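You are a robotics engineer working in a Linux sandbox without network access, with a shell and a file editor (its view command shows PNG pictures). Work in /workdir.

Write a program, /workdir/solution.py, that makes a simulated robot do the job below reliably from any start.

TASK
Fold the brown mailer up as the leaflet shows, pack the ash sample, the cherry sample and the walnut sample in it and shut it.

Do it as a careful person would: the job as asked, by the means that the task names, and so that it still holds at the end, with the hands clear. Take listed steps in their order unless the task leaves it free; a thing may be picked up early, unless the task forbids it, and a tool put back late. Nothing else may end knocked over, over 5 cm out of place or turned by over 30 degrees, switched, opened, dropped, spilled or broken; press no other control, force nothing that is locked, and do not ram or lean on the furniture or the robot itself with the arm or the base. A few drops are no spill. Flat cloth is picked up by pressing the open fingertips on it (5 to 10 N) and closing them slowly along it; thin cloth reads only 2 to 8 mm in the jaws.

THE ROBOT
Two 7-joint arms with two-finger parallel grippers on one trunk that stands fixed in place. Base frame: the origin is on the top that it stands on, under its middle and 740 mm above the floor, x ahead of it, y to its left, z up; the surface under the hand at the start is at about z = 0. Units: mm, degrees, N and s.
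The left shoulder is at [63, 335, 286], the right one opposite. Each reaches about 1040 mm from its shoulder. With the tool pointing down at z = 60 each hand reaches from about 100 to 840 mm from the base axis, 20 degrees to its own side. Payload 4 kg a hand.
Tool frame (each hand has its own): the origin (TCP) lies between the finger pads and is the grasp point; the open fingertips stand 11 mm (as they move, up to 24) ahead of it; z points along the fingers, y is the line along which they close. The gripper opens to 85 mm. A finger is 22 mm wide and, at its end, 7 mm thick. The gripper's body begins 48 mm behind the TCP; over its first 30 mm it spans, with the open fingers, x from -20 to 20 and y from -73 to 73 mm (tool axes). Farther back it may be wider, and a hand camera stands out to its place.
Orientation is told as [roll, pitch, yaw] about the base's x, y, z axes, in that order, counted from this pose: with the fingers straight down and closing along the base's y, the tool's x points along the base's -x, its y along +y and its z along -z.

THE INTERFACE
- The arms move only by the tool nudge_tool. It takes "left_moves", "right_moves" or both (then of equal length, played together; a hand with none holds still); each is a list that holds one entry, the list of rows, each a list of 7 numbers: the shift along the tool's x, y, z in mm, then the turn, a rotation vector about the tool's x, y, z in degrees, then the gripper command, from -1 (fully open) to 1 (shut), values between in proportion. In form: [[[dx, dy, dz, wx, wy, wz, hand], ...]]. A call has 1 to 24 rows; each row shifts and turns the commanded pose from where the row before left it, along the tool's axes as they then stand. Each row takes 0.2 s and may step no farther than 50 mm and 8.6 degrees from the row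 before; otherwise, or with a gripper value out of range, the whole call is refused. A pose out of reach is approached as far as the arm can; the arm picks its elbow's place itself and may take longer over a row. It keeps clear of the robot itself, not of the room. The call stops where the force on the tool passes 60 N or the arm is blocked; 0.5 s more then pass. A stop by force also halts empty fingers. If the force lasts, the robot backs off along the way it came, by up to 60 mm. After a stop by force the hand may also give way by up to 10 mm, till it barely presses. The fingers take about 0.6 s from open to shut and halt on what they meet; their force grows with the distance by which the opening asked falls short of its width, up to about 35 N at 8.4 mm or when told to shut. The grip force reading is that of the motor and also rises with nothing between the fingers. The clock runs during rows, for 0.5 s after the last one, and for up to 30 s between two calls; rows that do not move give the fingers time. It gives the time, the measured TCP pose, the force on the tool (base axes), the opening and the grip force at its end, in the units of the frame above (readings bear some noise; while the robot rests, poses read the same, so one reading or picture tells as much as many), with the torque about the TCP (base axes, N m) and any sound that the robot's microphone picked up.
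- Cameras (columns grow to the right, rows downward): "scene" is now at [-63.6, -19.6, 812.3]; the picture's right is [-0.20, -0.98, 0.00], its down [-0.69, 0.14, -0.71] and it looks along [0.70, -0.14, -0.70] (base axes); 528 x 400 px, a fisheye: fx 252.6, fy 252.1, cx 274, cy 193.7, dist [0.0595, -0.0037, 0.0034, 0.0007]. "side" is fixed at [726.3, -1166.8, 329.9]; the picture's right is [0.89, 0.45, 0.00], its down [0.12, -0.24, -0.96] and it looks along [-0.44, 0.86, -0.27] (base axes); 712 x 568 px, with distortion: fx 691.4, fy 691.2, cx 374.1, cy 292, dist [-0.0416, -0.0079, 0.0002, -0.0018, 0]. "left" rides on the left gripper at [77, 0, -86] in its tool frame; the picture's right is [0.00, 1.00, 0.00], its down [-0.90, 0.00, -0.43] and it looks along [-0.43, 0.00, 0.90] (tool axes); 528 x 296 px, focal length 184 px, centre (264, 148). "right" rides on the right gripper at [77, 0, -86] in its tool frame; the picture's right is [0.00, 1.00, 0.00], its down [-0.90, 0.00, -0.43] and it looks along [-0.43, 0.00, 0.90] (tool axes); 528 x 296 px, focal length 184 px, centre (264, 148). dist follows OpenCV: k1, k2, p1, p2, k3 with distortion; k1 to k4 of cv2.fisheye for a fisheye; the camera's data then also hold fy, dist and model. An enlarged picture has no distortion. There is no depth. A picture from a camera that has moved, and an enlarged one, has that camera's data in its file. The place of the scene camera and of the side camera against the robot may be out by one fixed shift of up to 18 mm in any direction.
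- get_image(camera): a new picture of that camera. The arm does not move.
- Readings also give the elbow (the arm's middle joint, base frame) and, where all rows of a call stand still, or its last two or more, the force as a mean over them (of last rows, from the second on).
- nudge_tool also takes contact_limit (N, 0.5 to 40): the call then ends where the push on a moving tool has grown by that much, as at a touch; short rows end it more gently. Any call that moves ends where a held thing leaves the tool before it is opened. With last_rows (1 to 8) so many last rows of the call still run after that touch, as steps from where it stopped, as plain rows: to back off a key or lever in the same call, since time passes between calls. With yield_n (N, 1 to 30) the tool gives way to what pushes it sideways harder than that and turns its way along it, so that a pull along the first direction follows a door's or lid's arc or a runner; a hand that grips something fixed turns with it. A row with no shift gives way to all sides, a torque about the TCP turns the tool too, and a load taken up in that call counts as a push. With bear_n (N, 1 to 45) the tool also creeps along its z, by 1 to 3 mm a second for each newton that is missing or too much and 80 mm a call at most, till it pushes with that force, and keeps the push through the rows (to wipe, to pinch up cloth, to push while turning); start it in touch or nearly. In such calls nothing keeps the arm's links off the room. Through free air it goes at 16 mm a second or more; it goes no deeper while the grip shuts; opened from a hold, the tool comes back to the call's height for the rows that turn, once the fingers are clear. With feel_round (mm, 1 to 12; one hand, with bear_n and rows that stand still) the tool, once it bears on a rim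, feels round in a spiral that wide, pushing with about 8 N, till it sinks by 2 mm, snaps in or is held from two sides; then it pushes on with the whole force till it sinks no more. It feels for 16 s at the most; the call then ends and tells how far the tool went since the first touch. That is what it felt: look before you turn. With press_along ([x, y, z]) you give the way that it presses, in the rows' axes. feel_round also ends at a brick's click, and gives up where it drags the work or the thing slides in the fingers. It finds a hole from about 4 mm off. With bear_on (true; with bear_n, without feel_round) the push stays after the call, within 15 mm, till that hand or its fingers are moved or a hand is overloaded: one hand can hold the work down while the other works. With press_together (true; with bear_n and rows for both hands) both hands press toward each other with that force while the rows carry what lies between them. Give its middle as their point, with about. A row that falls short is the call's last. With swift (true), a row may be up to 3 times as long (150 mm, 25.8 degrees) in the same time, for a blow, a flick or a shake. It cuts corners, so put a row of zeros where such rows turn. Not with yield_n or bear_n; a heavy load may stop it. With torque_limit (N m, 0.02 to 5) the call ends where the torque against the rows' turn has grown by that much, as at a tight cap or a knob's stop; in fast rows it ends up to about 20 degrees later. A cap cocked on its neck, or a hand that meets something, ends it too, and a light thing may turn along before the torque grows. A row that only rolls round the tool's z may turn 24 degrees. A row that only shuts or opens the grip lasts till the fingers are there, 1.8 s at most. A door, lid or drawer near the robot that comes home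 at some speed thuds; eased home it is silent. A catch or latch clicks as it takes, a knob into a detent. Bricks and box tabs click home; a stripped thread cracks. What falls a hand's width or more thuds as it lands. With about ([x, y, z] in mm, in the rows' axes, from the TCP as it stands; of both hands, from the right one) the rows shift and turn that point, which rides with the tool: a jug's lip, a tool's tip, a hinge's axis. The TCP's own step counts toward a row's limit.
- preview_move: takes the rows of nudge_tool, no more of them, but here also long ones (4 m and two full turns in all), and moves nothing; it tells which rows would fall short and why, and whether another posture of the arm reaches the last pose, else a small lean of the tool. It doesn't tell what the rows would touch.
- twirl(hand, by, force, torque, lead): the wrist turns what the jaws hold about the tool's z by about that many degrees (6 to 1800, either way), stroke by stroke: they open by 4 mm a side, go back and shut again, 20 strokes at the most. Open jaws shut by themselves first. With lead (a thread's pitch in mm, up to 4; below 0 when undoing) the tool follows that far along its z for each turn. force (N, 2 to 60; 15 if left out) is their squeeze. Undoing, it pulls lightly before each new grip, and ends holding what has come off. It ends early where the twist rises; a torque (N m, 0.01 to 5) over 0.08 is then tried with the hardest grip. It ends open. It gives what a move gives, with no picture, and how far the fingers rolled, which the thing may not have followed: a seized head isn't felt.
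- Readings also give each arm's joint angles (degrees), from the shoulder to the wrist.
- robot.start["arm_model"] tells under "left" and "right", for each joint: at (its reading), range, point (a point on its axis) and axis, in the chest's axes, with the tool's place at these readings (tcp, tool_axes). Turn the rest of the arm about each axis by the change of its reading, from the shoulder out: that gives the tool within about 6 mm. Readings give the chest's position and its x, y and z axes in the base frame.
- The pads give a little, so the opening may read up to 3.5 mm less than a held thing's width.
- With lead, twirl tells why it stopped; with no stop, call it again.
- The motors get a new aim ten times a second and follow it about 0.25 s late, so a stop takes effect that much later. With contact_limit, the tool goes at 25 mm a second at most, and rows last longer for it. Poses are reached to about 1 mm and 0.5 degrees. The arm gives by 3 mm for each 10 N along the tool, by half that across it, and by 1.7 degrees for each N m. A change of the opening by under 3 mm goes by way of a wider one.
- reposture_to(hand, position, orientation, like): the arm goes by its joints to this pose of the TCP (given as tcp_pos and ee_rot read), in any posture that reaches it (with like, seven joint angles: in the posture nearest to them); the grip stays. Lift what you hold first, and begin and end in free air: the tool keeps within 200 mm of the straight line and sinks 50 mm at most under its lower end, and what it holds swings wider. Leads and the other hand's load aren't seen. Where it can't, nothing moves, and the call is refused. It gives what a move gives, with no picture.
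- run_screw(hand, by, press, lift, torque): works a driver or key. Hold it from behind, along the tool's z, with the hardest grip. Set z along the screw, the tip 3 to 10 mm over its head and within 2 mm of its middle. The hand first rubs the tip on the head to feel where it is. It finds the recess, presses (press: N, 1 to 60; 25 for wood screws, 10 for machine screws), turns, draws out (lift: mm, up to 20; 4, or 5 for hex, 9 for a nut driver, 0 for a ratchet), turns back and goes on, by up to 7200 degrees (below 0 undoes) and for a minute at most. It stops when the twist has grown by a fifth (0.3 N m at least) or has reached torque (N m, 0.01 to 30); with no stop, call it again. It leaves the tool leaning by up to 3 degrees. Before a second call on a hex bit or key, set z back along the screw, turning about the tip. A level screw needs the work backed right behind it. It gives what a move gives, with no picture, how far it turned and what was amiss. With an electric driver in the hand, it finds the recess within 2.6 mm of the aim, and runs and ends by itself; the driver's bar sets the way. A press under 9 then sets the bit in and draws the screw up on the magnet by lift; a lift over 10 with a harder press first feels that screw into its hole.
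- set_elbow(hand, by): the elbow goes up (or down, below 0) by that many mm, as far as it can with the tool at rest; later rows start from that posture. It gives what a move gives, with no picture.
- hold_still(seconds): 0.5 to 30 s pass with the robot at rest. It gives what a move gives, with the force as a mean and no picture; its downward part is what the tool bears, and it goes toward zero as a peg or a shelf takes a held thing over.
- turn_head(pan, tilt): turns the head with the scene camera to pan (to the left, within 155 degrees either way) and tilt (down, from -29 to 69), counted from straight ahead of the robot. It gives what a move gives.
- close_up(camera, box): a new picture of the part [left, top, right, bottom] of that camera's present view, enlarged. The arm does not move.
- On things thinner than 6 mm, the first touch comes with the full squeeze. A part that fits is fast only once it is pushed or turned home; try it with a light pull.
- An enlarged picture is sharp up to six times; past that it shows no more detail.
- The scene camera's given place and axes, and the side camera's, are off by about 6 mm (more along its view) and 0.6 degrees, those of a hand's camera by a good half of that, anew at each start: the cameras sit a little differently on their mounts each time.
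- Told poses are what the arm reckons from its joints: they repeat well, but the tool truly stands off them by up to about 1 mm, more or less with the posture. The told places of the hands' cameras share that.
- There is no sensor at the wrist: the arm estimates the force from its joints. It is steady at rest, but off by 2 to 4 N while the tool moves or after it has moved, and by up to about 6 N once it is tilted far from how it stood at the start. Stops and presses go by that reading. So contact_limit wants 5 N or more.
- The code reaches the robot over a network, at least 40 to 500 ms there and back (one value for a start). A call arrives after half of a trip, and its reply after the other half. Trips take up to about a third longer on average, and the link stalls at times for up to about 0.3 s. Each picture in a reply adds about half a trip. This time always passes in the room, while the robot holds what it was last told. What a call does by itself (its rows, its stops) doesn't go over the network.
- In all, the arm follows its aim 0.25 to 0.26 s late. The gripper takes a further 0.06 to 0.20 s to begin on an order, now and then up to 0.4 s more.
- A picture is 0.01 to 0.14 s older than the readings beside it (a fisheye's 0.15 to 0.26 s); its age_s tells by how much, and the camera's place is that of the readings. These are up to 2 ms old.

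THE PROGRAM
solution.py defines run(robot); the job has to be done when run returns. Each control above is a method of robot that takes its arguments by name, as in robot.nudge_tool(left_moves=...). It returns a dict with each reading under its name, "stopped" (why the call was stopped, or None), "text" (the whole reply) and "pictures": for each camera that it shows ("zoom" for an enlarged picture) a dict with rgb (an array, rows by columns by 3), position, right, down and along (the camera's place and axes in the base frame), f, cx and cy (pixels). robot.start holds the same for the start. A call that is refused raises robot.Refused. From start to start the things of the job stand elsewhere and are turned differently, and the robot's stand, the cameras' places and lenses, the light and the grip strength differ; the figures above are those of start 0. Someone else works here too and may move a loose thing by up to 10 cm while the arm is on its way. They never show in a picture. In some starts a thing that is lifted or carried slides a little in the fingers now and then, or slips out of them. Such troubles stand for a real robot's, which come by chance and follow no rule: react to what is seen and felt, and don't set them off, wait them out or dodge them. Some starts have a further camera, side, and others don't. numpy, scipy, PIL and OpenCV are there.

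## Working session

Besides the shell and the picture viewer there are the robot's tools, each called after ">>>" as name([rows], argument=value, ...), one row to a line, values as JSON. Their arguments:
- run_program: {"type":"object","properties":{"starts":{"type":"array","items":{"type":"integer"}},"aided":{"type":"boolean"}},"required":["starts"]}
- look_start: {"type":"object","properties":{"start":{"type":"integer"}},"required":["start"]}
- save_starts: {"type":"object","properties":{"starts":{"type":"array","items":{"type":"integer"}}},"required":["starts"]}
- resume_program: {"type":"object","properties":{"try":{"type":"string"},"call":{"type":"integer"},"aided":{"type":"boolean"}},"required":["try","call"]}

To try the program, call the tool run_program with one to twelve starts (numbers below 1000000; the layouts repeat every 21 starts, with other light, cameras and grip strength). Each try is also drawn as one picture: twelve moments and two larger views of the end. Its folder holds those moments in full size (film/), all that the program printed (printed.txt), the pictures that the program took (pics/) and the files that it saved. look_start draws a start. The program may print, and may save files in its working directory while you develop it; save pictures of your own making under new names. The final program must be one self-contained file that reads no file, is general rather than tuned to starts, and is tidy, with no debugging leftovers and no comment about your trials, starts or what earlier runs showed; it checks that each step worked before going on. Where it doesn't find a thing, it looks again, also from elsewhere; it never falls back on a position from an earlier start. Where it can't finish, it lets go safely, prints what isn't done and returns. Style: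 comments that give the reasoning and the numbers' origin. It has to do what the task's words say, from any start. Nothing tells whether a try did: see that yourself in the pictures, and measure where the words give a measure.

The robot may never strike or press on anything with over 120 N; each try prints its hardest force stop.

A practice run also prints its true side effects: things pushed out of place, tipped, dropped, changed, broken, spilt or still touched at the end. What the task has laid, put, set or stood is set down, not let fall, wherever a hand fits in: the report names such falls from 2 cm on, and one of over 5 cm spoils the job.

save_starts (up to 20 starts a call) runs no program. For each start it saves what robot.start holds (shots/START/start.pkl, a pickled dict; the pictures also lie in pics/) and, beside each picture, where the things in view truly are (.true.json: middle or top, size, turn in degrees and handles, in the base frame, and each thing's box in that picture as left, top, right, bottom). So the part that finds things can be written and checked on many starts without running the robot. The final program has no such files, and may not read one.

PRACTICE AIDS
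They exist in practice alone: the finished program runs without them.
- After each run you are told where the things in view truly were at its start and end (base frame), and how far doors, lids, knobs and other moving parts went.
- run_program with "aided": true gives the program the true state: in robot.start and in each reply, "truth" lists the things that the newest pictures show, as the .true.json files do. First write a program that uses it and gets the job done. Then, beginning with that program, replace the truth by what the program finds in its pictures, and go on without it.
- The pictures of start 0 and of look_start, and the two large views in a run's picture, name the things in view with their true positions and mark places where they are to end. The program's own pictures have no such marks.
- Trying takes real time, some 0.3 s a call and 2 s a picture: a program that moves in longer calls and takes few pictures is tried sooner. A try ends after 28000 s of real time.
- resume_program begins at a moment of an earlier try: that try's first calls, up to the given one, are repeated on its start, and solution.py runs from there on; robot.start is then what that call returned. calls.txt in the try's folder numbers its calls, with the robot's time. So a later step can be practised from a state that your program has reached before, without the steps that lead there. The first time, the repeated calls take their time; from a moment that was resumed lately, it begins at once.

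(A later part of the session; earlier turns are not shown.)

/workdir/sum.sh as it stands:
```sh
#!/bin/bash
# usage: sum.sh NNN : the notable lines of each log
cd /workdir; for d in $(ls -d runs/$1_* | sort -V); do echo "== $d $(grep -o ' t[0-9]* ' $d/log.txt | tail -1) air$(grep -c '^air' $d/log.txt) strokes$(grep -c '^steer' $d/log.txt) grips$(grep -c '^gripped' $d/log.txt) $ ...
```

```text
truly, parts that move: brown mailer right inner wall turns from 90 (shut) to 0 (open) degrees: 0 at the start, -0.1 to 0 on the way, -0.1 at the end; brown mailer right wall top turns from 90 (shut) to 0 (open) degrees: 0 at the start, -0.3 to 0 on the way, -0.3 at the end; brown mailer tuck flap turns from 90 (shut) to 0 (open) degrees: -0 at the start, -0 to 27.1 on the way, 14.7 at the end; brown mailer right outer wall turns from 90 (shut) to 0 (open) degrees: 0 at the start, 0 to 0.5 on the way, 0.3 at the end; brown mailer right front ear turns from 90 (shut) to 0 (open) degrees: -0 at the start, -21.6 to 0.1 on the way, -8.7 at the end; brown mailer right back ear turns from 90 (shut) to 0 (open) degrees: 0 at the start, -16.9 to 0 on the way, -4.5 at the end; brown mailer left lid wing turns from 90 (shut) to 0 (open) degrees: 0 at the start, 0 to 0.1 on the way, 0.1 at the end; brown mailer lid turns from 90 (shut) to 0 (open) degrees: -0 at the start, -67.8 to 15.2 on the way, -34.9 at the end

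start 133: the program ran to its end; ended at 747 s after 469 calls; force stops 0; side effects: none; picture: runs/066_start133/film.png
truly, at the start (base frame, mm): brown mailer middle [253.0, -449.0, 2.0], turned -17.0 degrees; ash sample middle [477.0, -656.0, 8.0], turned -103.0 degrees; brown mailer inside top [254.0, -445.0, 3.0], turned -17.0 degrees; cherry sample middle [586.0, -574.0, 8.0], turned 127.0 degrees; walnut sample middle [685.0, -492.0, 8.0], turned -4.0 degrees; brown mailer right inner wall middle [456.0, -512.0, 2.0], turned to 0.0 degrees (shut 90.0, open 0.0); brown mailer right wall top middle [420.0, -501.0, 2.0], turned to 0.0 degrees (shut 90.0, open 0.0); brown mailer right outer wall middle [384.0, -490.0, 2.0], turned to 0.0 degrees (shut 90.0, open 0.0); brown mailer right front ear middle [346.0, -577.0, 2.0], turned to -0.0 degrees (shut 90.0, open 0.0); leaflet middle [595.0, -131.0, 133.0], turned -49.0 degrees; brown mailer right back ear middle [403.0, -396.0, 2.0], turned to 0.0 degrees (shut 90.0, open 0.0); brown mailer front wall middle [224.0, -540.0, 2.0], turned to 0.0 degrees (shut 90.0, open 0.0); brown mailer right lid wing middle [422.0, -302.0, 2.0], turned to 0.0 degrees (shut 90.0, open 0.0); brown mailer back wall middle [281.0, -357.0, 2.0], turned to -0.0 degrees (shut 90.0, open 0.0); brown mailer tuck flap middle [336.0, -180.0, 2.0], turned to -0.0 degrees (shut 90.0, open 0.0); brown mailer lid middle [309.0, -267.0, 2.0], turned to -0.0 degrees (shut 90.0, open 0.0)
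truly, at the end (base frame, mm): brown mailer middle [460.0, -423.0, 2.0], turned 88.0 degrees; ash sample middle [457.0, -368.0, 11.0], turned -1.0 degrees; brown mailer inside top [456.0, -423.0, 3.0], turned 88.0 degrees; cherry sample middle [453.0, -475.0, 11.0], turned 178.0 degrees; walnut sample middle [459.0, -422.0, 11.0], turned -1.0 degrees; brown mailer right wall top middle [463.0, -323.0, 71.0], turned to 87.0 degrees (shut 90.0, open 0.0); brown mailer lid middle [453.0, -423.0, 69.0], turned to 95.9 degrees (shut 90.0, open 0.0); brown mailer right outer wall middle [463.0, -320.0, 36.0], turned to 89.6 degrees (shut 90.0, open 0.0); brown mailer right front ear middle [500.0, -324.0, 37.0], turned to 89.5 degrees (shut 90.0, open 0.0); leaflet middle [595.0, -131.0, 133.0], turned -49.0 degrees; brown mailer right inner wall middle [463.0, -327.0, 37.0], turned to 92.4 degrees (shut 90.0, open 0.0); brown mailer right lid wing middle [455.0, -332.0, 43.0], turned to 92.7 degrees (shut 90.0, open 0.0); brown mailer right back ear middle [426.0, -322.0, 37.0], turned to 89.5 degrees (shut 90.0, open 0.0); brown mailer left wall top middle [457.0, -524.0, 71.0], turned to 84.4 degrees (shut 90.0, open 0.0); brown mailer tuck flap middle [516.0, -425.0, 37.0], turned to 82.9 degrees (shut 90.0, open 0.0); brown mailer front wall middle [525.0, -425.0, 36.0], turned to 84.6 degrees (shut 90.0, open 0.0)
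truly, parts that move: brown mailer right inner wall turns from 90 (shut) to 0 (open) degrees: 0 at the start, -0.1 to 129.7 on the way, 92.4 at the end; brown mailer right wall top turns from 90 (shut) to 0 (open) degrees: 0 at the start, -0.1 to 91.4 on the way, 87 at the end; brown mailer right outer wall turns from 90 (shut) to 0 (open) degrees: 0 at the start, 0 to 90.6 on the way, 89.6 at the end; brown mailer right front ear turns from 90 (shut) to 0 (open) degrees: -0 at the start, -18.9 to 152.5 on the way, 89.5 at the end; brown mailer right back ear turns from 90 (shut) to 0 (open) degrees: 0 at the start, -53.6 to 152.9 on the way, 89.5 at the end; brown mailer front wall turns from 90 (shut) to 0 (open) degrees: 0 at the start, 0 to 143.3 on the way, 84.6 at the end; brown mailer right lid wing turns from 90 (shut) to 0 (open) degrees: 0 at the start, -0.5 to 156.3 on the way, 92.7 at the end; brown mailer back wall turns from 90 (shut) to 0 (open) degrees: -0 at the start, -0 to 153.6 on the way, 85.4 at the end

start 140: the program ran to its end; ended at 2463 s after 1230 calls; force stops 2, the hardest at 60 N; side effects: sample box is still touched; sample box left side is still touched; sample box left inner is still touched; picture: runs/066_start140/film.png
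truly, at the start (base frame, mm): brown mailer middle [249.0, -394.0, 2.0], turned -53.0 degrees; ash sample middle [485.0, -612.0, 8.0], turned 75.0 degrees; brown mailer inside top [252.0, -392.0, 3.0], turned -53.0 degrees; cherry sample middle [467.0, -492.0, 8.0], turned -130.0 degrees; walnut sample middle [546.0, -727.0, 8.0], turned -121.0 degrees; leaflet middle [568.0, -115.0, 133.0], turned -49.0 degrees; brown mailer right back ear middle [401.0, -440.0, 2.0], turned to 0.0 degrees (shut 90.0, open 0.0); brown mailer right outer wall middle [332.0, -505.0, 2.0], turned to 0.0 degrees (shut 90.0, open 0.0); brown mailer right lid wing middle [472.0, -374.0, 2.0], turned to 0.0 degrees (shut 90.0, open 0.0); brown mailer right wall top middle [354.0, -535.0, 2.0], turned to 0.0 degrees (shut 90.0, open 0.0); brown mailer right inner wall middle [377.0, -565.0, 2.0], turned to 0.0 degrees (shut 90.0, open 0.0); brown mailer back wall middle [326.0, -337.0, 2.0], turned to -0.0 degrees (shut 90.0, open 0.0); brown mailer tuck flap middle [474.0, -226.0, 2.0], turned to -0.0 degrees (shut 90.0, open 0.0); brown mailer lid middle [402.0, -280.0, 2.0], turned to -0.0 degrees (shut 90.0, open 0.0); brown mailer right front ear middle [250.0, -553.0, 2.0], turned to -0.0 degrees (shut 90.0, open 0.0); brown mailer left lid wing middle [331.0, -186.0, 2.0], turned to 0.0 degrees (shut 90.0, open 0.0)
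truly, at the end (base frame, mm): brown mailer middle [358.0, -281.0, 2.0], turned 163.0 degrees; ash sample middle [493.0, -619.0, 8.0], turned -135.0 degrees; brown mailer inside top [357.0, -285.0, 3.0], turned 163.0 degrees; cherry sample middle [585.0, -555.0, 8.0], turned -134.0 degrees; walnut sample middle [546.0, -727.0, 8.0], turned -121.0 degrees; brown mailer left wall top middle [460.0, -311.0, 74.0], turned to 7.8 degrees (shut 90.0, open 0.0); brown mailer left back ear middle [442.0, -353.0, 41.0], turned to 88.7 degrees (shut 90.0, open 0.0); brown mailer left inner wall middle [430.0, -302.0, 64.0], turned to 107.9 degrees (shut 90.0, open 0.0); brown mailer left outer wall middle [459.0, -311.0, 36.0], turned to 87.5 degrees (shut 90.0, open 0.0); brown mailer left front ear middle [466.0, -271.0, 39.0], turned to 89.7 degrees (shut 90.0, open 0.0); brown mailer right outer wall middle [226.0, -242.0, 2.0], turned to 0.2 degrees (shut 90.0, open 0.0); brown mailer right front ear middle [256.0, -177.0, 33.0], turned to -6.4 degrees (shut 90.0, open 0.0); brown mailer front wall middle [378.0, -216.0, 35.0], turned to 78.8 degrees (shut 90.0, open 0.0); brown mailer right back ear middle [216.0, -313.0, 33.0], turned to -0.1 degrees (shut 90.0, open 0.0); brown mailer back wall middle [338.0, -350.0, 35.0], turned to 73.2 degrees (shut 90.0, open 0.0); brown mailer left lid wing middle [435.0, -437.0, 106.0], turned to -0.0 degrees (shut 90.0, open 0.0)
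truly, parts that move: brown mailer right back ear turns from 90 (shut) to 0 (open) degrees: 0 at the start, -5 to 0.3 on the way, -0.1 at the end; brown mailer right outer wall turns from 90 (shut) to 0 (open) degrees: 0 at the start, 0 to 0.6 on the way, 0.2 at the end; brown mailer right lid wing turns from 90 (shut) to 0 (open) degrees: 0 at the start, 0 to 0.2 on the way, 0 at the end; brown mailer right wall top turns from 90 (shut) to 0 (open) degrees: 0 at the start, -0.2 to 0.2 on the way, -0.2 at the end; brown mailer right inner wall turns from 90 (shut) to 0 (open) degrees: 0 at the start, -0.1 to 0.1 on the way, -0.1 at the end; brown mailer back wall turns from 90 (shut) to 0 (open) degrees: -0 at the start, -0 to 137.3 on the way, 73.2 at the end; brown mailer tuck flap turns from 90 (shut) to 0 (open) degrees: -0 at the start, -0 to 64.1 on the way, 24.1 at the end; brown mailer lid turns from 90 (shut) to 0 (open) degrees: -0 at the start, -64.2 to 39.5 on the way, -31 at the end

start 146: the program ran to its end; ended at 796 s after 482 calls; force stops 0; side effects: none; picture: runs/066_start146/film.png
truly, at the start (base frame, mm): brown mailer middle [247.0, -407.0, 2.0], turned -49.0 degrees; ash sample middle [482.0, -709.0, 8.0], turned -24.0 degrees; brown mailer inside top [250.0, -404.0, 3.0], turned -49.0 degrees; cherry sample middle [565.0, -641.0, 8.0], turned -63.0 degrees; walnut sample middle [566.0, -511.0, 8.0], turned -53.0 degrees; leaflet middle [583.0, -113.0, 133.0], turned -45.0 degrees; brown mailer right back ear middle [402.0, -441.0, 2.0], turned to 0.0 degrees (shut 90.0, open 0.0); brown mailer right wall top middle [362.0, -539.0, 2.0], turned to 0.0 degrees (shut 90.0, open 0.0); brown mailer right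 outer wall middle [338.0, -511.0, 2.0], turned to 0.0 degrees (shut 90.0, open 0.0); brown mailer left lid wing middle [314.0, -192.0, 2.0], turned to 0.0 degrees (shut 90.0, open 0.0); brown mailer right inner wall middle [387.0, -567.0, 2.0], turned to 0.0 degrees (shut 90.0, open 0.0); brown mailer right lid wing middle [469.0, -370.0, 2.0], turned to 0.0 degrees (shut 90.0, open 0.0); brown mailer tuck flap middle [459.0, -222.0, 2.0], turned to -0.0 degrees (shut 90.0, open 0.0); brown mailer back wall middle [320.0, -343.0, 2.0], turned to -0.0 degrees (shut 90.0, open 0.0); brown mailer right front ear middle [259.0, -565.0, 2.0], turned to -0.0 degrees (shut 90.0, open 0.0); brown mailer lid middle [391.0, -282.0, 2.0], turned to -0.0 degrees (shut 90.0, open 0.0)
truly, at the end (base frame, mm): brown mailer middle [461.0, -423.0, 2.0], turned 89.0 degrees; ash sample middle [457.0, -362.0, 11.0], turned -1.0 degrees; brown mailer inside top [457.0, -423.0, 3.0], turned 89.0 degrees; cherry sample middle [455.0, -485.0, 11.0], turned -1.0 degrees; walnut sample middle [454.0, -423.0, 11.0], turned 0.0 degrees; brown mailer right wall top middle [462.0, -323.0, 71.0], turned to 87.9 degrees (shut 90.0, open 0.0); brown mailer lid middle [452.0, -423.0, 70.0], turned to 96.0 degrees (shut 90.0, open 0.0); brown mailer right outer wall middle [462.0, -320.0, 36.0], turned to 89.6 degrees (shut 90.0, open 0.0); leaflet middle [583.0, -113.0, 133.0], turned -45.0 degrees; brown mailer right front ear middle [500.0, -324.0, 37.0], turned to 89.5 degrees (shut 90.0, open 0.0); brown mailer right lid wing middle [454.0, -332.0, 44.0], turned to 90.7 degrees (shut 90.0, open 0.0); brown mailer right inner wall middle [462.0, -327.0, 37.0], turned to 91.5 degrees (shut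 90.0, open 0.0); brown mailer right back ear middle [425.0, -323.0, 37.0], turned to 89.5 degrees (shut 90.0, open 0.0); brown mailer left wall top middle [459.0, -524.0, 71.0], turned to 83.5 degrees (shut 90.0, open 0.0); brown mailer tuck flap middle [516.0, -424.0, 38.0], turned to 82.6 degrees (shut 90.0, open 0.0); brown mailer front wall middle [525.0, -425.0, 36.0], turned to 84.6 degrees (shut 90.0, open 0.0)
truly, parts that move: brown mailer right back ear turns from 90 (shut) to 0 (open) degrees: 0 at the start, -53.9 to 152.8 on the way, 89.5 at the end; brown mailer right wall top turns from 90 (shut) to 0 (open) degrees: 0 at the start, -0.2 to 91.2 on the way, 87.9 at the end; brown mailer right outer wall turns from 90 (shut) to 0 (open) degrees: 0 at the start, 0 to 90.6 on the way, 89.6 at the end; brown mailer left lid wing turns from 90 (shut) to 0 (open) degrees: 0 at the start, -0.1 to 152.6 on the way, 90.3 at the end; brown mailer right inner wall turns from 90 (shut) to 0 (open) degrees: 0 at the start, 0 to 132.5 on the way, 91.5 at the end; brown mailer right lid wing turns from 90 (shut) to 0 (open) degrees: 0 at the start, -0.4 to 152.8 on the way, 90.7 at the end; brown mailer tuck flap turns from 90 (shut) to 0 (open) degrees: -0 at the start, -0 to 101.9 on the way, 82.6 at the end; brown mailer back wall turns from 90 (shut) to 0 (open) degrees: -0 at the start, -0 to 153.7 on the way, 84.4 at the end

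start 158: the program ran to its end; ended at 837 s after 483 calls; force stops 0; side effects: none; picture: runs/066_start158/film.png
truly, at the start (base frame, mm): brown mailer middle [277.0, -393.0, 2.0], turned -52.0 degrees; ash sample middle [683.0, -525.0, 8.0], turned -151.0 degrees; brown mailer inside top [280.0, -390.0, 3.0], turned -52.0 degrees; cherry sample middle [585.0, -438.0, 8.0], turned 93.0 degrees; walnut sample middle [429.0, -671.0, 8.0], turned -97.0 degrees; brown mailer right inner wall middle [408.0, -561.0, 2.0], turned to 0.0 degrees (shut 90.0, open 0.0); leaflet middle [628.0, -149.0, 133.0], turned -42.0 degrees; brown mailer right wall top middle [385.0, -531.0, 2.0], turned to 0.0 degrees (shut 90.0, open 0.0); brown mailer right outer wall middle [362.0, -502.0, 2.0], turned to 0.0 degrees (shut 90.0, open 0.0); brown mailer left lid wing middle [355.0, -182.0, 2.0], turned to 0.0 degrees (shut 90.0, open 0.0); brown mailer tuck flap middle [499.0, -220.0, 2.0], turned to -0.0 degrees (shut 90.0, open 0.0); brown mailer right front ear middle [281.0, -552.0, 2.0], turned to -0.0 degrees (shut 90.0, open 0.0); brown mailer right back ear middle [430.0, -435.0, 2.0], turned to 0.0 degrees (shut 90.0, open 0.0); brown mailer lid middle [427.0, -276.0, 2.0], turned to -0.0 degrees (shut 90.0, open 0.0); brown mailer right lid wing middle [500.0, -368.0, 2.0], turned to 0.0 degrees (shut 90.0, open 0.0); brown mailer left back ear middle [273.0, -234.0, 2.0], turned to 0.0 degrees (shut 90.0, open 0.0)
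truly, at the end (base frame, mm): brown mailer middle [460.0, -424.0, 2.0], turned 89.0 degrees; ash sample middle [455.0, -360.0, 11.0], turned 179.0 degrees; brown mailer inside top [456.0, -424.0, 3.0], turned 89.0 degrees; cherry sample middle [453.0, -486.0, 11.0], turned 179.0 degrees; walnut sample middle [455.0, -424.0, 11.0], turned -1.0 degrees; brown mailer right wall top middle [462.0, -323.0, 71.0], turned to 87.6 degrees (shut 90.0, open 0.0); brown mailer lid middle [453.0, -424.0, 70.0], turned to 95.5 degrees (shut 90.0, open 0.0); brown mailer right outer wall middle [462.0, -320.0, 36.0], turned to 89.6 degrees (shut 90.0, open 0.0); brown mailer right front ear middle [499.0, -324.0, 37.0], turned to 89.5 degrees (shut 90.0, open 0.0); brown mailer right lid wing middle [455.0, -332.0, 44.0], turned to 90.9 degrees (shut 90.0, open 0.0); brown mailer right inner wall middle [462.0, -327.0, 37.0], turned to 91.8 degrees (shut 90.0, open 0.0); brown mailer right back ear middle [425.0, -323.0, 37.0], turned to 89.5 degrees (shut 90.0, open 0.0); brown mailer left wall top middle [459.0, -524.0, 71.0], turned to 84.7 degrees (shut 90.0, open 0.0); leaflet middle [628.0, -149.0, 133.0], turned -42.0 degrees; brown mailer tuck flap middle [516.0, -425.0, 38.0], turned to 83.2 degrees (shut 90.0, open 0.0); brown mailer front wall middle [525.0, -425.0, 36.0], turned to 84.6 degrees (shut 90.0, open 0.0)
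truly, parts that move: brown mailer right inner wall turns from 90 (shut) to 0 (open) degrees: 0 at the start, -0.1 to 129.8 on the way, 91.8 at the end; brown mailer right wall top turns from 90 (shut) to 0 (open) degrees: 0 at the start, -0.1 to 91.1 on the way, 87.6 at the end; brown mailer right outer wall turns from 90 (shut) to 0 (open) degrees: 0 at the start, 0 to 90.6 on the way, 89.6 at the end; brown mailer left lid wing turns from 90 (shut) to 0 (open) degrees: 0 at the start, 0 to 153 on the way, 90.6 at the end; brown mailer tuck flap turns from 90 (shut) to 0 (open) degrees: -0 at the start, -0 to 101.1 on the way, 83.2 at the end; brown mailer right front ear turns from 90 (shut) to 0 (open) degrees: -0 at the start, -19.1 to 153.1 on the way, 89.5 at the end; brown mailer right back ear turns from 90 (shut) to 0 (open) degrees: 0 at the start, -46.8 to 153.5 on the way, 89.5 at the end; brown mailer lid turns from 90 (shut) to 0 (open) degrees: -0 at the start, -74.4 to 95.5 on the way, 95.5 at the end

start 143: the program ran to its end; ended at 805 s after 454 calls; force stops 1, the hardest at 60 N; side effects: none; picture: runs/066_start143/film.png
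truly, at the start (base frame, mm): brown mailer middle [282.0, -366.0, 2.0], turned -170.0 degrees; ash sample middle [453.0, -730.0, 8.0], turned 83.0 degrees; brown mailer inside top [282.0, -370.0, 3.0], turned -170.0 degrees; cherry sample middle [518.0, -658.0, 8.0], turned 145.0 degrees; walnut sample middle [663.0, -526.0, 8.0], turned -173.0 degrees; leaflet middle [531.0, -78.0, 133.0], turned -41.0 degrees; brown mailer left front ear middle [390.0, -249.0, 2.0], turned to -0.0 degrees (shut 90.0, open 0.0); brown mailer front wall middle [264.0, -272.0, 2.0], turned to 0.0 degrees (shut 90.0, open 0.0); brown mailer lid middle [316.0, -553.0, 2.0], turned to 0.0 degrees (shut 90.0, open 0.0); brown mailer left lid wing middle [432.0, -532.0, 2.0], turned to 0.0 degrees (shut 90.0, open 0.0); brown mailer tuck flap middle [333.0, -642.0, 2.0], turned to -0.0 degrees (shut 90.0, open 0.0); brown mailer back wall middle [299.0, -460.0, 2.0], turned to -0.0 degrees (shut 90.0, open 0.0); brown mailer left back ear middle [424.0, -436.0, 2.0], turned to 0.0 degrees (shut 90.0, open 0.0); brown mailer left outer wall middle [417.0, -341.0, 2.0], turned to 0.0 degrees (shut 90.0, open 0.0); brown mailer left wall top middle [454.0, -334.0, 2.0], turned to 0.0 degrees (shut 90.0, open 0.0); brown mailer right lid wing middle [200.0, -575.0, 2.0], turned to 0.0 degrees (shut 90.0, open 0.0)
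truly, at the end (base frame, mm): brown mailer middle [460.0, -426.0, 2.0], turned 89.0 degrees; ash sample middle [453.0, -369.0, 11.0], turned 179.0 degrees; brown mailer inside top [456.0, -426.0, 3.0], turned 89.0 degrees; cherry sample middle [453.0, -482.0, 11.0], turned 179.0 degrees; walnut sample middle [459.0, -426.0, 11.0], turned 178.0 degrees; brown mailer right wall top middle [462.0, -326.0, 71.0], turned to 87.8 degrees (shut 90.0, open 0.0); brown mailer lid middle [452.0, -426.0, 69.0], turned to 96.4 degrees (shut 90.0, open 0.0); brown mailer right outer wall middle [462.0, -322.0, 36.0], turned to 89.6 degrees (shut 90.0, open 0.0); brown mailer right front ear middle [499.0, -327.0, 37.0], turned to 89.5 degrees (shut 90.0, open 0.0); brown mailer right inner wall middle [462.0, -330.0, 37.0], turned to 91.6 degrees (shut 90.0, open 0.0); brown mailer right lid wing middle [454.0, -335.0, 43.0], turned to 91.6 degrees (shut 90.0, open 0.0); leaflet middle [531.0, -78.0, 133.0], turned -41.0 degrees; brown mailer right back ear middle [425.0, -325.0, 37.0], turned to 89.5 degrees (shut 90.0, open 0.0); brown mailer left wall top middle [458.0, -526.0, 71.0], turned to 84.5 degrees (shut 90.0, open 0.0); brown mailer tuck flap middle [515.0, -427.0, 37.0], turned to 82.4 degrees (shut 90.0, open 0.0); brown mailer front wall middle [525.0, -427.0, 36.0], turned to 84.7 degrees (shut 90.0, open 0.0)
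truly, parts that move: brown mailer left front ear turns from 90 (shut) to 0 (open) degrees: -0 at the start, -21.4 to 151.7 on the way, 89.5 at the end; brown mailer front wall turns from 90 (shut) to 0 (open) degrees: 0 at the start, 0 to 144.2 on the way, 84.7 at the end; brown mailer lid turns from 90 (shut) to 0 (open) degrees: 0 at the start, -73.5 to 96.4 on the way, 96.4 at the end; brown mailer left lid wing turns from 90 (shut) to 0 (open) degrees: 0 at the start, 0 to 152.9 on the way, 90.5 at the end; brown mailer tuck flap turns from 90 (shut) to 0 (open) degrees: -0 at the start, -0 to 101.5 on the way, 82.4 at the end; brown mailer back wall turns from 90 (shut) to 0 (open) degrees: -0 at the start, -0 to 151 on the way, 84.9 at the end; brown mailer left back ear turns from 90 (shut) to 0 (open) degrees: 0 at the start, -44.2 to 150.7 on the way, 89.5 at the end; brown mailer left outer wall turns from 90 (shut) to 0 (open) degrees: 0 at the start, -0.1 to 92.1 on the way, 89.6 at the end

start 111: the program ran to its end; ended at 622 s after 392 calls; force stops 0; side effects: none; picture: runs/066_start111/film.png
truly, at the start (base frame, mm): brown mailer middle [288.0, -393.0, 2.0], turned -80.0 degrees; ash sample middle [420.0, -694.0, 8.0], turned 10.0 degrees; brown mailer inside top [292.0, -392.0, 3.0], turned -80.0 degrees; cherry sample middle [515.0, -591.0, 8.0], turned -83.0 degrees; walnut sample middle [635.0, -537.0, 8.0], turned 85.0 degrees; leaflet middle [589.0, -114.0, 133.0], turned -46.0 degrees; brown mailer left inner wall middle [251.0, -183.0, 2.0], turned to 0.0 degrees (shut 90.0, open 0.0); brown mailer left wall top middle [257.0, -219.0, 2.0], turned to 0.0 degrees (shut 90.0, open 0.0); brown mailer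 right back ear middle [403.0, -502.0, 2.0], turned to 0.0 degrees (shut 90.0, open 0.0); brown mailer left back ear middle [359.0, -251.0, 2.0], turned to 0.0 degrees (shut 90.0, open 0.0); brown mailer right outer wall middle [312.0, -529.0, 2.0], turned to 0.0 degrees (shut 90.0, open 0.0); brown mailer right wall top middle [318.0, -566.0, 2.0], turned to 0.0 degrees (shut 90.0, open 0.0); brown mailer left lid wing middle [455.0, -243.0, 2.0], turned to 0.0 degrees (shut 90.0, open 0.0); brown mailer right inner wall middle [325.0, -602.0, 2.0], turned to 0.0 degrees (shut 90.0, open 0.0); brown mailer left outer wall middle [264.0, -257.0, 2.0], turned to 0.0 degrees (shut 90.0, open 0.0); brown mailer right lid wing middle [496.0, -476.0, 2.0], turned to 0.0 degrees (shut 90.0, open 0.0)
truly, at the end (base frame, mm): brown mailer middle [371.0, -309.0, 2.0], turned 119.0 degrees; ash sample middle [443.0, -592.0, 16.0], turned 34.0 degrees; brown mailer inside top [367.0, -310.0, 3.0], turned 119.0 degrees; cherry sample middle [502.0, -603.0, 8.0], turned 43.0 degrees; walnut sample middle [635.0, -537.0, 8.0], turned 85.0 degrees; brown mailer left lid wing middle [331.0, -465.0, 113.0], turned to 0.0 degrees (shut 90.0, open 0.0); brown mailer right wall top middle [322.0, -221.0, 71.0], turned to 89.7 degrees (shut 90.0, open 0.0); brown mailer right lid wing middle [217.0, -258.0, 113.0], turned to 0.0 degrees (shut 90.0, open 0.0); brown mailer right front ear middle [355.0, -203.0, 37.0], turned to 89.5 degrees (shut 90.0, open 0.0); brown mailer right outer wall middle [321.0, -218.0, 36.0], turned to 89.6 degrees (shut 90.0, open 0.0); brown mailer right inner wall middle [324.0, -224.0, 37.0], turned to 89.7 degrees (shut 90.0, open 0.0); brown mailer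 right back ear middle [290.0, -239.0, 37.0], turned to 89.5 degrees (shut 90.0, open 0.0); brown mailer left wall top middle [419.0, -396.0, 71.0], turned to 87.5 degrees (shut 90.0, open 0.0); brown mailer left back ear middle [386.0, -414.0, 37.0], turned to 89.5 degrees (shut 90.0, open 0.0); brown mailer left outer wall middle [420.0, -399.0, 36.0], turned to 89.6 degrees (shut 90.0, open 0.0); brown mailer left inner wall middle [417.0, -393.0, 37.0], turned to 91.9 degrees (shut 90.0, open 0.0)
truly, parts that move: brown mailer left inner wall turns from 90 (shut) to 0 (open) degrees: 0 at the start, 0 to 128.6 on the way, 91.9 at the end; brown mailer left wall top turns from 90 (shut) to 0 (open) degrees: 0 at the start, -0.5 to 91 on the way, 87.5 at the end; brown mailer right back ear turns from 90 (shut) to 0 (open) degrees: 0 at the start, -52.4 to 152 on the way, 89.5 at the end; brown mailer left back ear turns from 90 (shut) to 0 (open) degrees: 0 at the start, -52.4 to 152.7 on the way, 89.5 at the end; brown mailer right outer wall turns from 90 (shut) to 0 (open) degrees: 0 at the start, 0 to 90.6 on the way, 89.6 at the end; brown mailer right wall top turns from 90 (shut) to 0 (open) degrees: 0 at the start, -0.1 to 91.6 on the way, 89.7 at the end; brown mailer left lid wing turns from 90 (shut) to 0 (open) degrees: 0 at the start, 0 to 0.1 on the way, 0 at the end; brown mailer right inner wall turns from 90 (shut) to 0 (open) degrees: 0 at the start, -0.1 to 130.4 on the way, 89.7 at the end

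start 131: the program ran to its end; ended at 111 s after 93 calls; force stops 0; side effects: none; picture: runs/066_start131/film.png
truly, at the start (base frame, mm): brown mailer middle [250.0, -419.0, 2.0], turned -84.0 degrees; ash sample middle [497.0, -721.0, 8.0], turned 179.0 degrees; brown mailer inside top [254.0, -418.0, 3.0], turned -84.0 degrees; cherry sample middle [435.0, -623.0, 8.0], turned -47.0 degrees; walnut sample middle [661.0, -484.0, 8.0], turned 96.0 degrees; leaflet middle [581.0, -106.0, 133.0], turned -46.0 degrees; brown mailer right lid wing middle [452.0, -515.0, 2.0], turned to 0.0 degrees (shut 90.0, open 0.0); brown mailer right back ear middle [358.0, -535.0, 2.0], turned to 0.0 degrees (shut 90.0, open 0.0); brown mailer lid middle [439.0, -398.0, 2.0], turned to -0.0 degrees (shut 90.0, open 0.0); brown mailer tuck flap middle [529.0, -388.0, 2.0], turned to -0.0 degrees (shut 90.0, open 0.0); brown mailer back wall middle [345.0, -408.0, 2.0], turned to -0.0 degrees (shut 90.0, open 0.0); brown mailer right outer wall middle [265.0, -556.0, 2.0], turned to 0.0 degrees (shut 90.0, open 0.0); brown mailer right wall top middle [269.0, -594.0, 2.0], turned to 0.0 degrees (shut 90.0, open 0.0); brown mailer right inner wall middle [273.0, -631.0, 2.0], turned to 0.0 degrees (shut 90.0, open 0.0); brown mailer left lid wing middle [427.0, -281.0, 2.0], turned to 0.0 degrees (shut 90.0, open 0.0); brown mailer left back ear middle [330.0, -282.0, 2.0], turned to 0.0 degrees (shut 90.0, open 0.0)
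truly, at the end (base frame, mm): brown mailer middle [222.0, -247.0, 2.0], turned -172.0 degrees; ash sample middle [497.0, -721.0, 8.0], turned 179.0 degrees; brown mailer inside top [223.0, -251.0, 3.0], turned -172.0 degrees; cherry sample middle [429.0, -626.0, 8.0], turned 45.0 degrees; walnut sample middle [656.0, -485.0, 8.0], turned -135.0 degrees; brown mailer right outer wall middle [85.0, -266.0, 2.0], turned to 0.0 degrees (shut 90.0, open 0.0); brown mailer right front ear middle [83.0, -171.0, 2.0], turned to 0.0 degrees (shut 90.0, open 0.0); brown mailer right wall top middle [48.0, -271.0, 2.0], turned to 0.0 degrees (shut 90.0, open 0.0); brown mailer front wall middle [209.0, -152.0, 2.0], turned to 0.0 degrees (shut 90.0, open 0.0); brown mailer right back ear middle [108.0, -358.0, 2.0], turned to 0.1 degrees (shut 90.0, open 0.0); brown mailer right inner wall middle [11.0, -276.0, 2.0], turned to 0.0 degrees (shut 90.0, open 0.0); brown mailer back wall middle [235.0, -342.0, 2.0], turned to -0.0 degrees (shut 90.0, open 0.0); brown mailer right lid wing middle [131.0, -452.0, 2.0], turned to -0.0 degrees (shut 90.0, open 0.0); brown mailer lid middle [248.0, -436.0, 2.0], turned to -0.0 degrees (shut 90.0, open 0.0); brown mailer left outer wall middle [359.0, -228.0, 2.0], turned to 0.0 degrees (shut 90.0, open 0.0); brown mailer left front ear middle [336.0, -136.0, 2.0], turned to 0.1 degrees (shut 90.0, open 0.0)
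truly, parts that move: brown mailer right lid wing turns from 90 (shut) to 0 (open) degrees: 0 at the start, 0 to 0 on the way, -0 at the end; brown mailer right back ear turns from 90 (shut) to 0 (open) degrees: 0 at the start, 0 to 0.1 on the way, 0.1 at the end; brown mailer lid turns from 90 (shut) to 0 (open) degrees: -0 at the start, -0 to -0 on the way, -0 at the end; brown mailer tuck flap turns from 90 (shut) to 0 (open) degrees: -0 at the start, -0 to 0.1 on the way, 0.1 at the end; brown mailer back wall turns from 90 (shut) to 0 (open) degrees: -0 at the start, -0 to -0 on the way, -0 at the end; brown mailer right outer wall turns from 90 (shut) to 0 (open) degrees: 0 at the start, 0 to 0 on the way, 0 at the end; brown mailer right wall top turns from 90 (shut) to 0 (open) degrees: 0 at the start, 0 to 0 on the way, 0 at the end; brown mailer right inner wall turns from 90 (shut) to 0 (open) degrees: 0 at the start, 0 to 0 on the way, 0 at the end
```

```bash
cd /workdir && ./sum.sh 066 150 | cut -c1-170 | awk '!s[$0]++' | head -60; for s in 131 111; do echo "=== $s"; grep -v "^   SOUND" runs/066_start$s/log.txt | tail -32 | grep -v '^    \(rig\|stage\|\^\|raise\|return\)' | cut -c1-150; done
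```

```text
== runs/066_start25  t743  air2 strokes4 grips4 jolts 0 minq  q0.81
== runs/066_start104  t849  air2 strokes4 grips4 jolts 0 minq  q0.83
== runs/066_start111  t612  air3 strokes4 grips15 jolts 0 minq  q0.83
Stopped: the ash sample could not be picked up. Not done: packing the samples; bending the lid's wings; shutting the lid.
== runs/066_start124  t340  air0 strokes4 grips2 jolts 3 minq  q0.85
   STOP #127 nudge_tool stopped in row 10 (left hand): the force on the tool passed its limit at 60 N (the readings are from after the stop); the comm
   STOP #191 nudge_tool stopped in row 15 (right hand): the force on the tool passed its limit at 64 N (the readings are from after the stop); the com
    raise Trouble("the %s hand stopped short: %s" % (" and ".join(ways), why or "out of reach"))
<run_path>.Trouble: the right hand stopped short: stopped in row 15 (right hand): the force on the tool passed its limit at 64 N (the readings are fro
Stopped: the right hand stopped short: stopped in row 15 (right hand): the force on the tool passed its limit at 64 N (the readings are from after the
== runs/066_start131  t99  air0 strokes2 grips2  minq  q0.90
   STOP #87 nudge_tool None , 45.5, 2.9, 78.7, -1.2, 52.0, -51.7] left_elbow: [96.0, 32.1, 579.9] left hand out of reach, approached as far as the arm
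<run_path>.Trouble: the left and right hand stopped short: out of reach
Stopped: the left and right hand stopped short: out of reach. Not done: bringing the blank into place; raising the front and back walls; closing the s
   STOP #89 nudge_tool None , 43.5, 2.9, 77.8, -1.0, 54.9, -51.8] left_elbow: [94.1, 41.9, 590.9] left hand out of reach, approached as far as the arm
   STOP #90 nudge_tool None , 43.6, 2.9, 77.7, -1.1, 54.9, -51.8] left_elbow: [94.2, 42.1, 590.0] left hand out of reach, approached as far as the arm
== runs/066_start133  t747  air4 strokes5 grips3 jolts 0 minq  q0.80
== runs/066_start140  t363  air0 strokes10 grips2 jolts 2 minq  q0.84
   STOP #180 nudge_tool stopped in row 10 (left hand): the force on the tool passed its limit at 60 N (the readings are from after the stop); the comm
   STOP #187 nudge_tool stopped in row 10 (left hand): the force on the tool passed its limit at 60 N (the readings are from after the stop); the comm
RecursionError: maximum recursion depth exceeded
== runs/066_start143  t804  air4 strokes3 grips3 jolts 1 minq  q0.88
   STOP #159 nudge_tool stopped in row 4 (right hand): the force on the tool passed its limit at 60 N (the readings are from after the stop); the comm
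== runs/066_start146  t795  air4 strokes5 grips4 jolts 0 minq  q0.89
== runs/066_start158  t836  air3 strokes4 grips5 jolts 0 minq  q0.85
=== 131
    locate walnut sure 0.81 share 0.89
   sample walnut #53 125 808 96 off 0 err 2.0
gripped #56 t62 r 108.0 401.0 26.3 F -0.1 0.2 1.3 w48.1
down #59 t69 r 110.9 396.1 26.1 F -0.3 -0.6 5.3 w48.1
    locate walnut sure 0.78 share 1.00
   sample walnut #62 120 806 45 off 0 err 0.9
bring_into_place #68 t79 q0.95/402 at -119 472 -83.8  | err -1.1 -0.8 0.2 
blank #79 t92 q0.92/327 at -29 320 -163.8  | err -0.3 -0.4 0.2 
steer #79 t92 q0.92/327 at -29 320 -163.8  | err -0.3 -0.4 0.2 
steer #86 t99 q0.90/322 at -17 332 -172.3  | err -0.3 -0.1 -0.3 
   STOP #87 nudge_tool None , 45.5, 2.9, 78.7, -1.2, 52.0, -51.7] left_elbow: [96.0, 32.1, 579.9] left hand out of reach, approached as far as the arm
Traceback (most recent call last):
  File "solution.py", line 1882, in do
  File "solution.py", line 1856, in bring_into_place
    steer(rig, eyes)
    ~~~~~^^^^^^^^^^^
  File "solution.py", line 1714, in steer
    stroke(rig, cage, poses)
    ~~~~~~^^^^^^^^^^^^^^^^^^
  File "solution.py", line 460, in stroke
  File "solution.py", line 239, in move
<run_path>.Trouble: the left and right hand stopped short: out of reach

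Stopped: the left and right hand stopped short: out of reach. Not done: bringing the blank into place; raising the front and back walls; closing the s
   STOP #89 nudge_tool None , 43.5, 2.9, 77.8, -1.0, 54.9, -51.8] left_elbow: [94.1, 41.9, 590.9] left hand out of reach, approached as far as the arm
   STOP #90 nudge_tool None , 43.6, 2.9, 77.7, -1.1, 54.9, -51.8] left_elbow: [94.2, 42.1, 590.0] left hand out of reach, approached as far as the arm
table {'leaflet': np.float64(236.00000000000003), 'end': np.float64(952.0)} fixes {'scene': [6.5, 5.5, -9.8, -0.1, -0.5, 0.4], 'left': [-3.1, -2.5, 5.
=== 111
    locate ash sure 0.87 share 0.67
   sample ash #364 -106 735 31 off 0 err 1.3
   STOP #366 nudge_tool stopped in row 4 (right hand): the force on the tool changed by as much as was asked; the commanded pose now lies on the row's
gripped #366 t591 r -287.7 77.7 34.8 F 1.6 2.5 2.6 w61.2
    locate ash sure 0.88 share 0.64
   sample ash #370 -106 735 32 off 0 err 1.6
   STOP #372 nudge_tool stopped in row 4 (right hand): the force on the tool changed by as much as was asked; the commanded pose now lies on the row's
gripped #372 t598 r -287.3 77.8 35.1 F 1.0 0.4 0.8 w61.2
    locate ash sure 0.88 share 0.64
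   sample ash #376 -106 735 31 off 0 err 1.5
   STOP #378 nudge_tool stopped in row 4 (right hand): the force on the tool changed by as much as was asked; the commanded pose now lies on the row's
gripped #378 t605 r -287.5 78.3 34.2 F 1.6 1.6 1.9 w61.5
    locate ash sure 0.87 share 0.67
   sample ash #382 -104 732 35 off 4 err 1.4
   STOP #384 nudge_tool stopped in row 4 (right hand): the force on the tool changed by as much as was asked; the commanded pose now lies on the row's
gripped #384 t612 r -284.0 75.6 34.5 F 1.3 1.9 1.6 w61.2
Traceback (most recent call last):
  File "solution.py", line 1882, in do
  File "solution.py", line 1800, in pack_all
    pack(rig, eyes, name, u, depth)
    ~~~~^^^^^^^^^^^^^^^^^^^^^^^^^^^
  File "solution.py", line 1659, in pack
    take(rig, eyes, name, depth)
    ~~~~^^^^^^^^^^^^^^^^^^^^^^^^
  File "solution.py", line 1576, in take
<run_path>.Trouble: the ash sample could not be picked up

Stopped: the ash sample could not be picked up. Not done: packing the samples; bending the lid's wings; shutting the lid.
table {'leaflet': np.float64(242.00000000000003), 'end': np.float64(952.0)} fixes {'scene': [13.6, 1.6, -16.4, -0.4, -0.6, 0.7], 'left': [3.3, -5.8, -
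```

```bash
cd /workdir && for s in 124 140; do echo "=== $s"; awk '/^raise_walls|press jolts/{f=1} f' runs/066_start$s/log.txt | grep -v '^    \|^  File\|^   SOUND' | head -34 | cut -c1-210; done; echo; grep -B4 -A4 "STOP #159" runs/066_start143/log.txt | cut -c1-210;  grep -m1 "STOP #127" runs/066_start124/log.txt
```

```text
=== 124
press jolts 0 #104 t140 r -75.2 62.2 24.8 F 1.6 1.9 31.3 w0.0
edge give 9.9 shift 0.0 #107 t145 l -71.2 -106.7 23.4 F 2.5 -11.8 4.9 w51.4
lifted give 5.9 #108 t150 l -71.2 -53.0 90.9 F 0.8 -6.5 7.5 w51.1
short 4.8 #111 t157 l 54.2 -29.6 60.4 F 1.5 -7.5 4.1 w0.0
short 1.2 #112 t158 l 54.3 -27.2 57.7 F 3.1 -8.7 6.4 w0.0
raise_walls #119 t173 q0.93/311 at 25 439 151.0 fro=86 +frea=-9 -frea=-9 | err 1.9 1.1 -0.0 fro:86 +frea:-9 -frea:-9
press jolts 0 #123 t184 l -52.1 -22.6 27.8 F 7.1 -2.9 26.1 w0.0
edge give 6.2 shift 0.0 #125 t188 r -55.9 287.9 23.4 F 1.5 11.3 1.4 w51.4
press jolts 1 #126 t192 l -55.2 -22.3 27.8 F 8.1 -4.7 26.4 w0.0
   STOP #127 nudge_tool stopped in row 10 (left hand): the force on the tool passed its limit at 60 N (the readings are from after the stop); the commanded pose is now the measured one 
lifted give 0.1 #128 t195 r -54.4 247.1 76.1 F 0.9 -0.2 -0.1 w50.0
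edge give 5.9 shift -5.6 #132 t200 r -55.5 282.0 23.3 F 2.8 13.1 1.7 w51.4
lifted give 0.2 #133 t205 r -54.7 241.8 76.1 F 1.0 0.1 0.1 w50.0
short 6.5 #140 t224 r -71.0 36.8 51.2 F -3.3 4.5 19.4 w0.0
short 2.2 #141 t225 r -70.7 34.3 48.7 F -2.8 6.0 24.3 w0.0
short 0.0 #142 t226 r -70.9 33.3 47.2 F -3.2 4.8 24.7 w0.0
raise_walls #147 t239 q0.87/289 at 35 444 150.9 bac=78 lid=-37 tuc=18 +baea=-5 -baea=-5 | err 1.7 1.8 -0.1 bac:76 lid:-34 tuc:15 -baea:-4
press jolts 1 #152 t248 l 64.5 -8.7 27.6 F 7.6 -7.8 29.7 w0.0
close_side #156 t249 q0.86/238 at 35 443 151.1  | err 1.3 2.5 0.1 
short -0.2 #160 t263 r -75.9 24.7 36.6 F 0.1 0.5 2.3 w0.0
close_side #165 t275 q0.90/214 at 34 444 151.1 -baea=90 bac=72 | err 2.2 2.2 0.1 bac:71 -baea:90
short 0.0 #170 t290 r -78.6 -27.9 36.5 F -0.8 1.0 4.9 w0.0
close_side #175 t303 q0.90/254 at 34 445 150.9 -frea=90 fro=79 | err 1.6 2.0 -0.1 fro:80 -frea:90
edge give 8.5 shift 0.0 #177 t309 r -222.7 1.2 24.2 F -11.5 0.8 -0.4 w51.4
lifted give 4.9 #178 t314 r -179.3 1.4 87.4 F -4.8 2.0 6.9 w50.7
roll #184 t330 r -98.0 0.7 77.2 F -0.6 0.8 6.5 w46.2
roll #185 t332 r -97.1 0.5 74.8 F 2.8 1.4 18.8 w31.8
close_side #188 t332 q0.89/220 at 33 447 150.8 -ou=90 -to=10 -in=127 | err 0.2 2.9 -0.2 -ou:90 -to:15 -in:112
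press jolts 3 #189 t340 l 63.7 -10.3 27.8 F 8.6 -7.1 29.1 w0.0
   STOP #190 nudge_tool stopped in row 3 (right hand): the held thing left the tool; the commanded pose is now the measured one 
press jolts 3 #190 t340 l 63.7 -10.3 27.8 F 8.6 -7.1 29.1 w0.0
   STOP #191 nudge_tool stopped in row 15 (right hand): the force on the tool passed its limit at 64 N (the readings are from after the stop); the commanded pose is now the measured one 
Traceback (most recent call last):
<run_path>.Trouble: the right hand stopped short: stopped in row 15 (right hand): the force on the tool passed its limit at 64 N (the readings are from after the stop); the commanded pose is now the measured on
=== 140
press jolts 0 #157 t169 r -74.6 61.5 24.2 F -0.0 -3.2 29.9 w0.0
edge give 9.5 shift 0.0 #160 t175 l -70.6 -106.3 22.3 F 4.4 -11.5 3.6 w52.5
lifted give 5.0 #161 t180 l -71.2 -53.3 90.0 F -0.3 -5.6 5.0 w51.2
short 4.8 #164 t186 l 54.2 -29.5 60.4 F 0.2 -6.4 3.2 w0.0
short 0.5 #165 t187 l 54.2 -26.8 57.1 F 2.2 -7.7 5.2 w0.0
raise_walls #172 t200 q0.88/282 at 24 441 151.6 fro=85 +frea=-7 -frea=-7 | err 1.3 -0.0 -0.4 fro:85 +frea:-7 -frea:-7
press jolts 0 #176 t210 l -51.7 -22.8 26.8 F 9.7 -6.4 26.8 w0.0
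edge give 7.2 shift 0.0 #178 t214 r -55.6 288.9 22.0 F -0.9 13.5 1.7 w51.5
press jolts 1 #179 t218 l -55.6 -22.7 26.9 F 8.5 -6.9 25.7 w0.0
   STOP #180 nudge_tool stopped in row 10 (left hand): the force on the tool passed its limit at 60 N (the readings are from after the stop); the commanded pose is now the measured one 
lifted give -0.0 #181 t221 r -55.1 246.8 76.1 F -0.3 -1.3 -1.4 w50.0
edge give 6.0 shift -6.4 #185 t226 r -55.9 281.3 22.8 F 1.2 11.8 1.3 w51.5
press jolts 2 #186 t229 l -60.3 -22.0 26.9 F 8.8 -7.1 26.5 w0.0
   STOP #187 nudge_tool stopped in row 10 (left hand): the force on the tool passed its limit at 60 N (the readings are from after the stop); the commanded pose is now the measured one 
lifted give 0.1 #188 t232 r -55.0 240.8 76.1 F -0.7 -1.5 -1.6 w50.0
edge give 5.9 shift -13.1 #193 t238 r -55.7 274.5 22.9 F 1.2 11.2 1.8 w51.5
lifted give 3.8 #194 t243 r -56.9 236.7 79.1 F 0.1 6.0 6.5 w51.2
short 7.8 #201 t261 r -71.4 37.6 51.9 F -3.6 8.3 15.7 w0.0
short 1.0 #202 t262 r -71.4 33.9 47.7 F -5.0 7.4 18.9 w0.0
raise_walls #207 t275 q0.88/290 at 40 447 151.4 bac=74 lid=-33 tuc=27 +baea=-1 -baea=-1 | err 0.9 1.4 0.4 bac:73 lid:-31 tuc:24 -baea:-1
press jolts 2 #212 t281 l 65.5 -8.1 26.7 F 9.7 -6.7 28.9 w0.0
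close_side #216 t284 q0.94/249 at 40 446 151.5  | err 1.3 1.0 0.5 
short 1.5 #220 t297 r -76.1 23.2 37.9 F -1.2 -2.9 1.8 w0.0
short -0.8 #221 t298 r -75.2 24.6 37.4 F -2.0 -2.6 1.5 w0.0
close_side #226 t310 q0.92/224 at 39 447 151.5 -baea=90 bac=67 | err 1.5 1.5 -0.5 bac:67 -baea:88
short -0.5 #231 t324 r -79.4 -28.8 37.7 F -3.0 -2.1 1.1 w0.0
close_side #236 t336 q0.93/252 at 39 448 151.5 -frea=90 fro=79 | err 1.0 1.2 -0.5 fro:80 -frea:90
edge give 8.1 shift 0.0 #238 t342 r -222.2 -1.0 24.6 F -14.1 -0.8 2.5 w51.5
lifted give 4.1 #239 t346 r -177.7 -1.0 87.0 F -5.1 -0.6 6.2 w50.8
roll #245 t361 r -97.9 -1.0 78.5 F -4.2 -2.3 1.2 w46.5
roll #246 t363 r -96.3 -1.1 77.2 F 1.2 2.6 21.6 w32.8
close_side #249 t363 q0.90/228 at 39 449 151.5 -ou=90 -to=10 -in=127 | err 0.7 0.9 -0.5 -ou:90 -to:12 -in:108
   STOP #251 nudge_tool stopped in row 12 (right hand): the held thing left the tool; the commanded pose is now the measured one 
   STOP #252 nudge_tool stopped in row 9 (right hand): the held thing left the tool; the commanded pose is now the measured one 

bear z2 s1 g42 #155 t291 r -101.3 -10.5 36.8 F 2.5 1.0 25.0 w9.3
bear z-4 s0 g42 #156 t293 r -101.0 -10.5 36.3 F 3.4 1.8 38.2 w9.3
bear z-8 s-1 g42 #157 t294 r -101.1 -10.9 35.6 F 3.5 2.6 39.4 w9.3
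press jolts 1 #158 t298 l 61.3 -6.9 27.7 F 7.6 -7.1 28.2 w0.0
   STOP #159 nudge_tool stopped in row 4 (right hand): the force on the tool passed its limit at 60 N (the readings are from after the stop); the commanded pose is now the measured one 
   SOUND heard: click, click
opened g0 #160 t299 r -102.9 -10.5 33.0 F -6.8 -2.0 46.9 w15.9
seated g0 #161 t306 r -102.8 -10.5 32.8 F -6.7 -1.8 45.8 w15.9
eased g2 #162 t309 r -99.2 6.1 54.6 F -3.6 -3.2 -1.6 w15.6
   STOP #127 nudge_tool stopped in row 10 (left hand): the force on the tool passed its limit at 60 N (the readings are from after the stop); the commanded pose is now the measured one 
```

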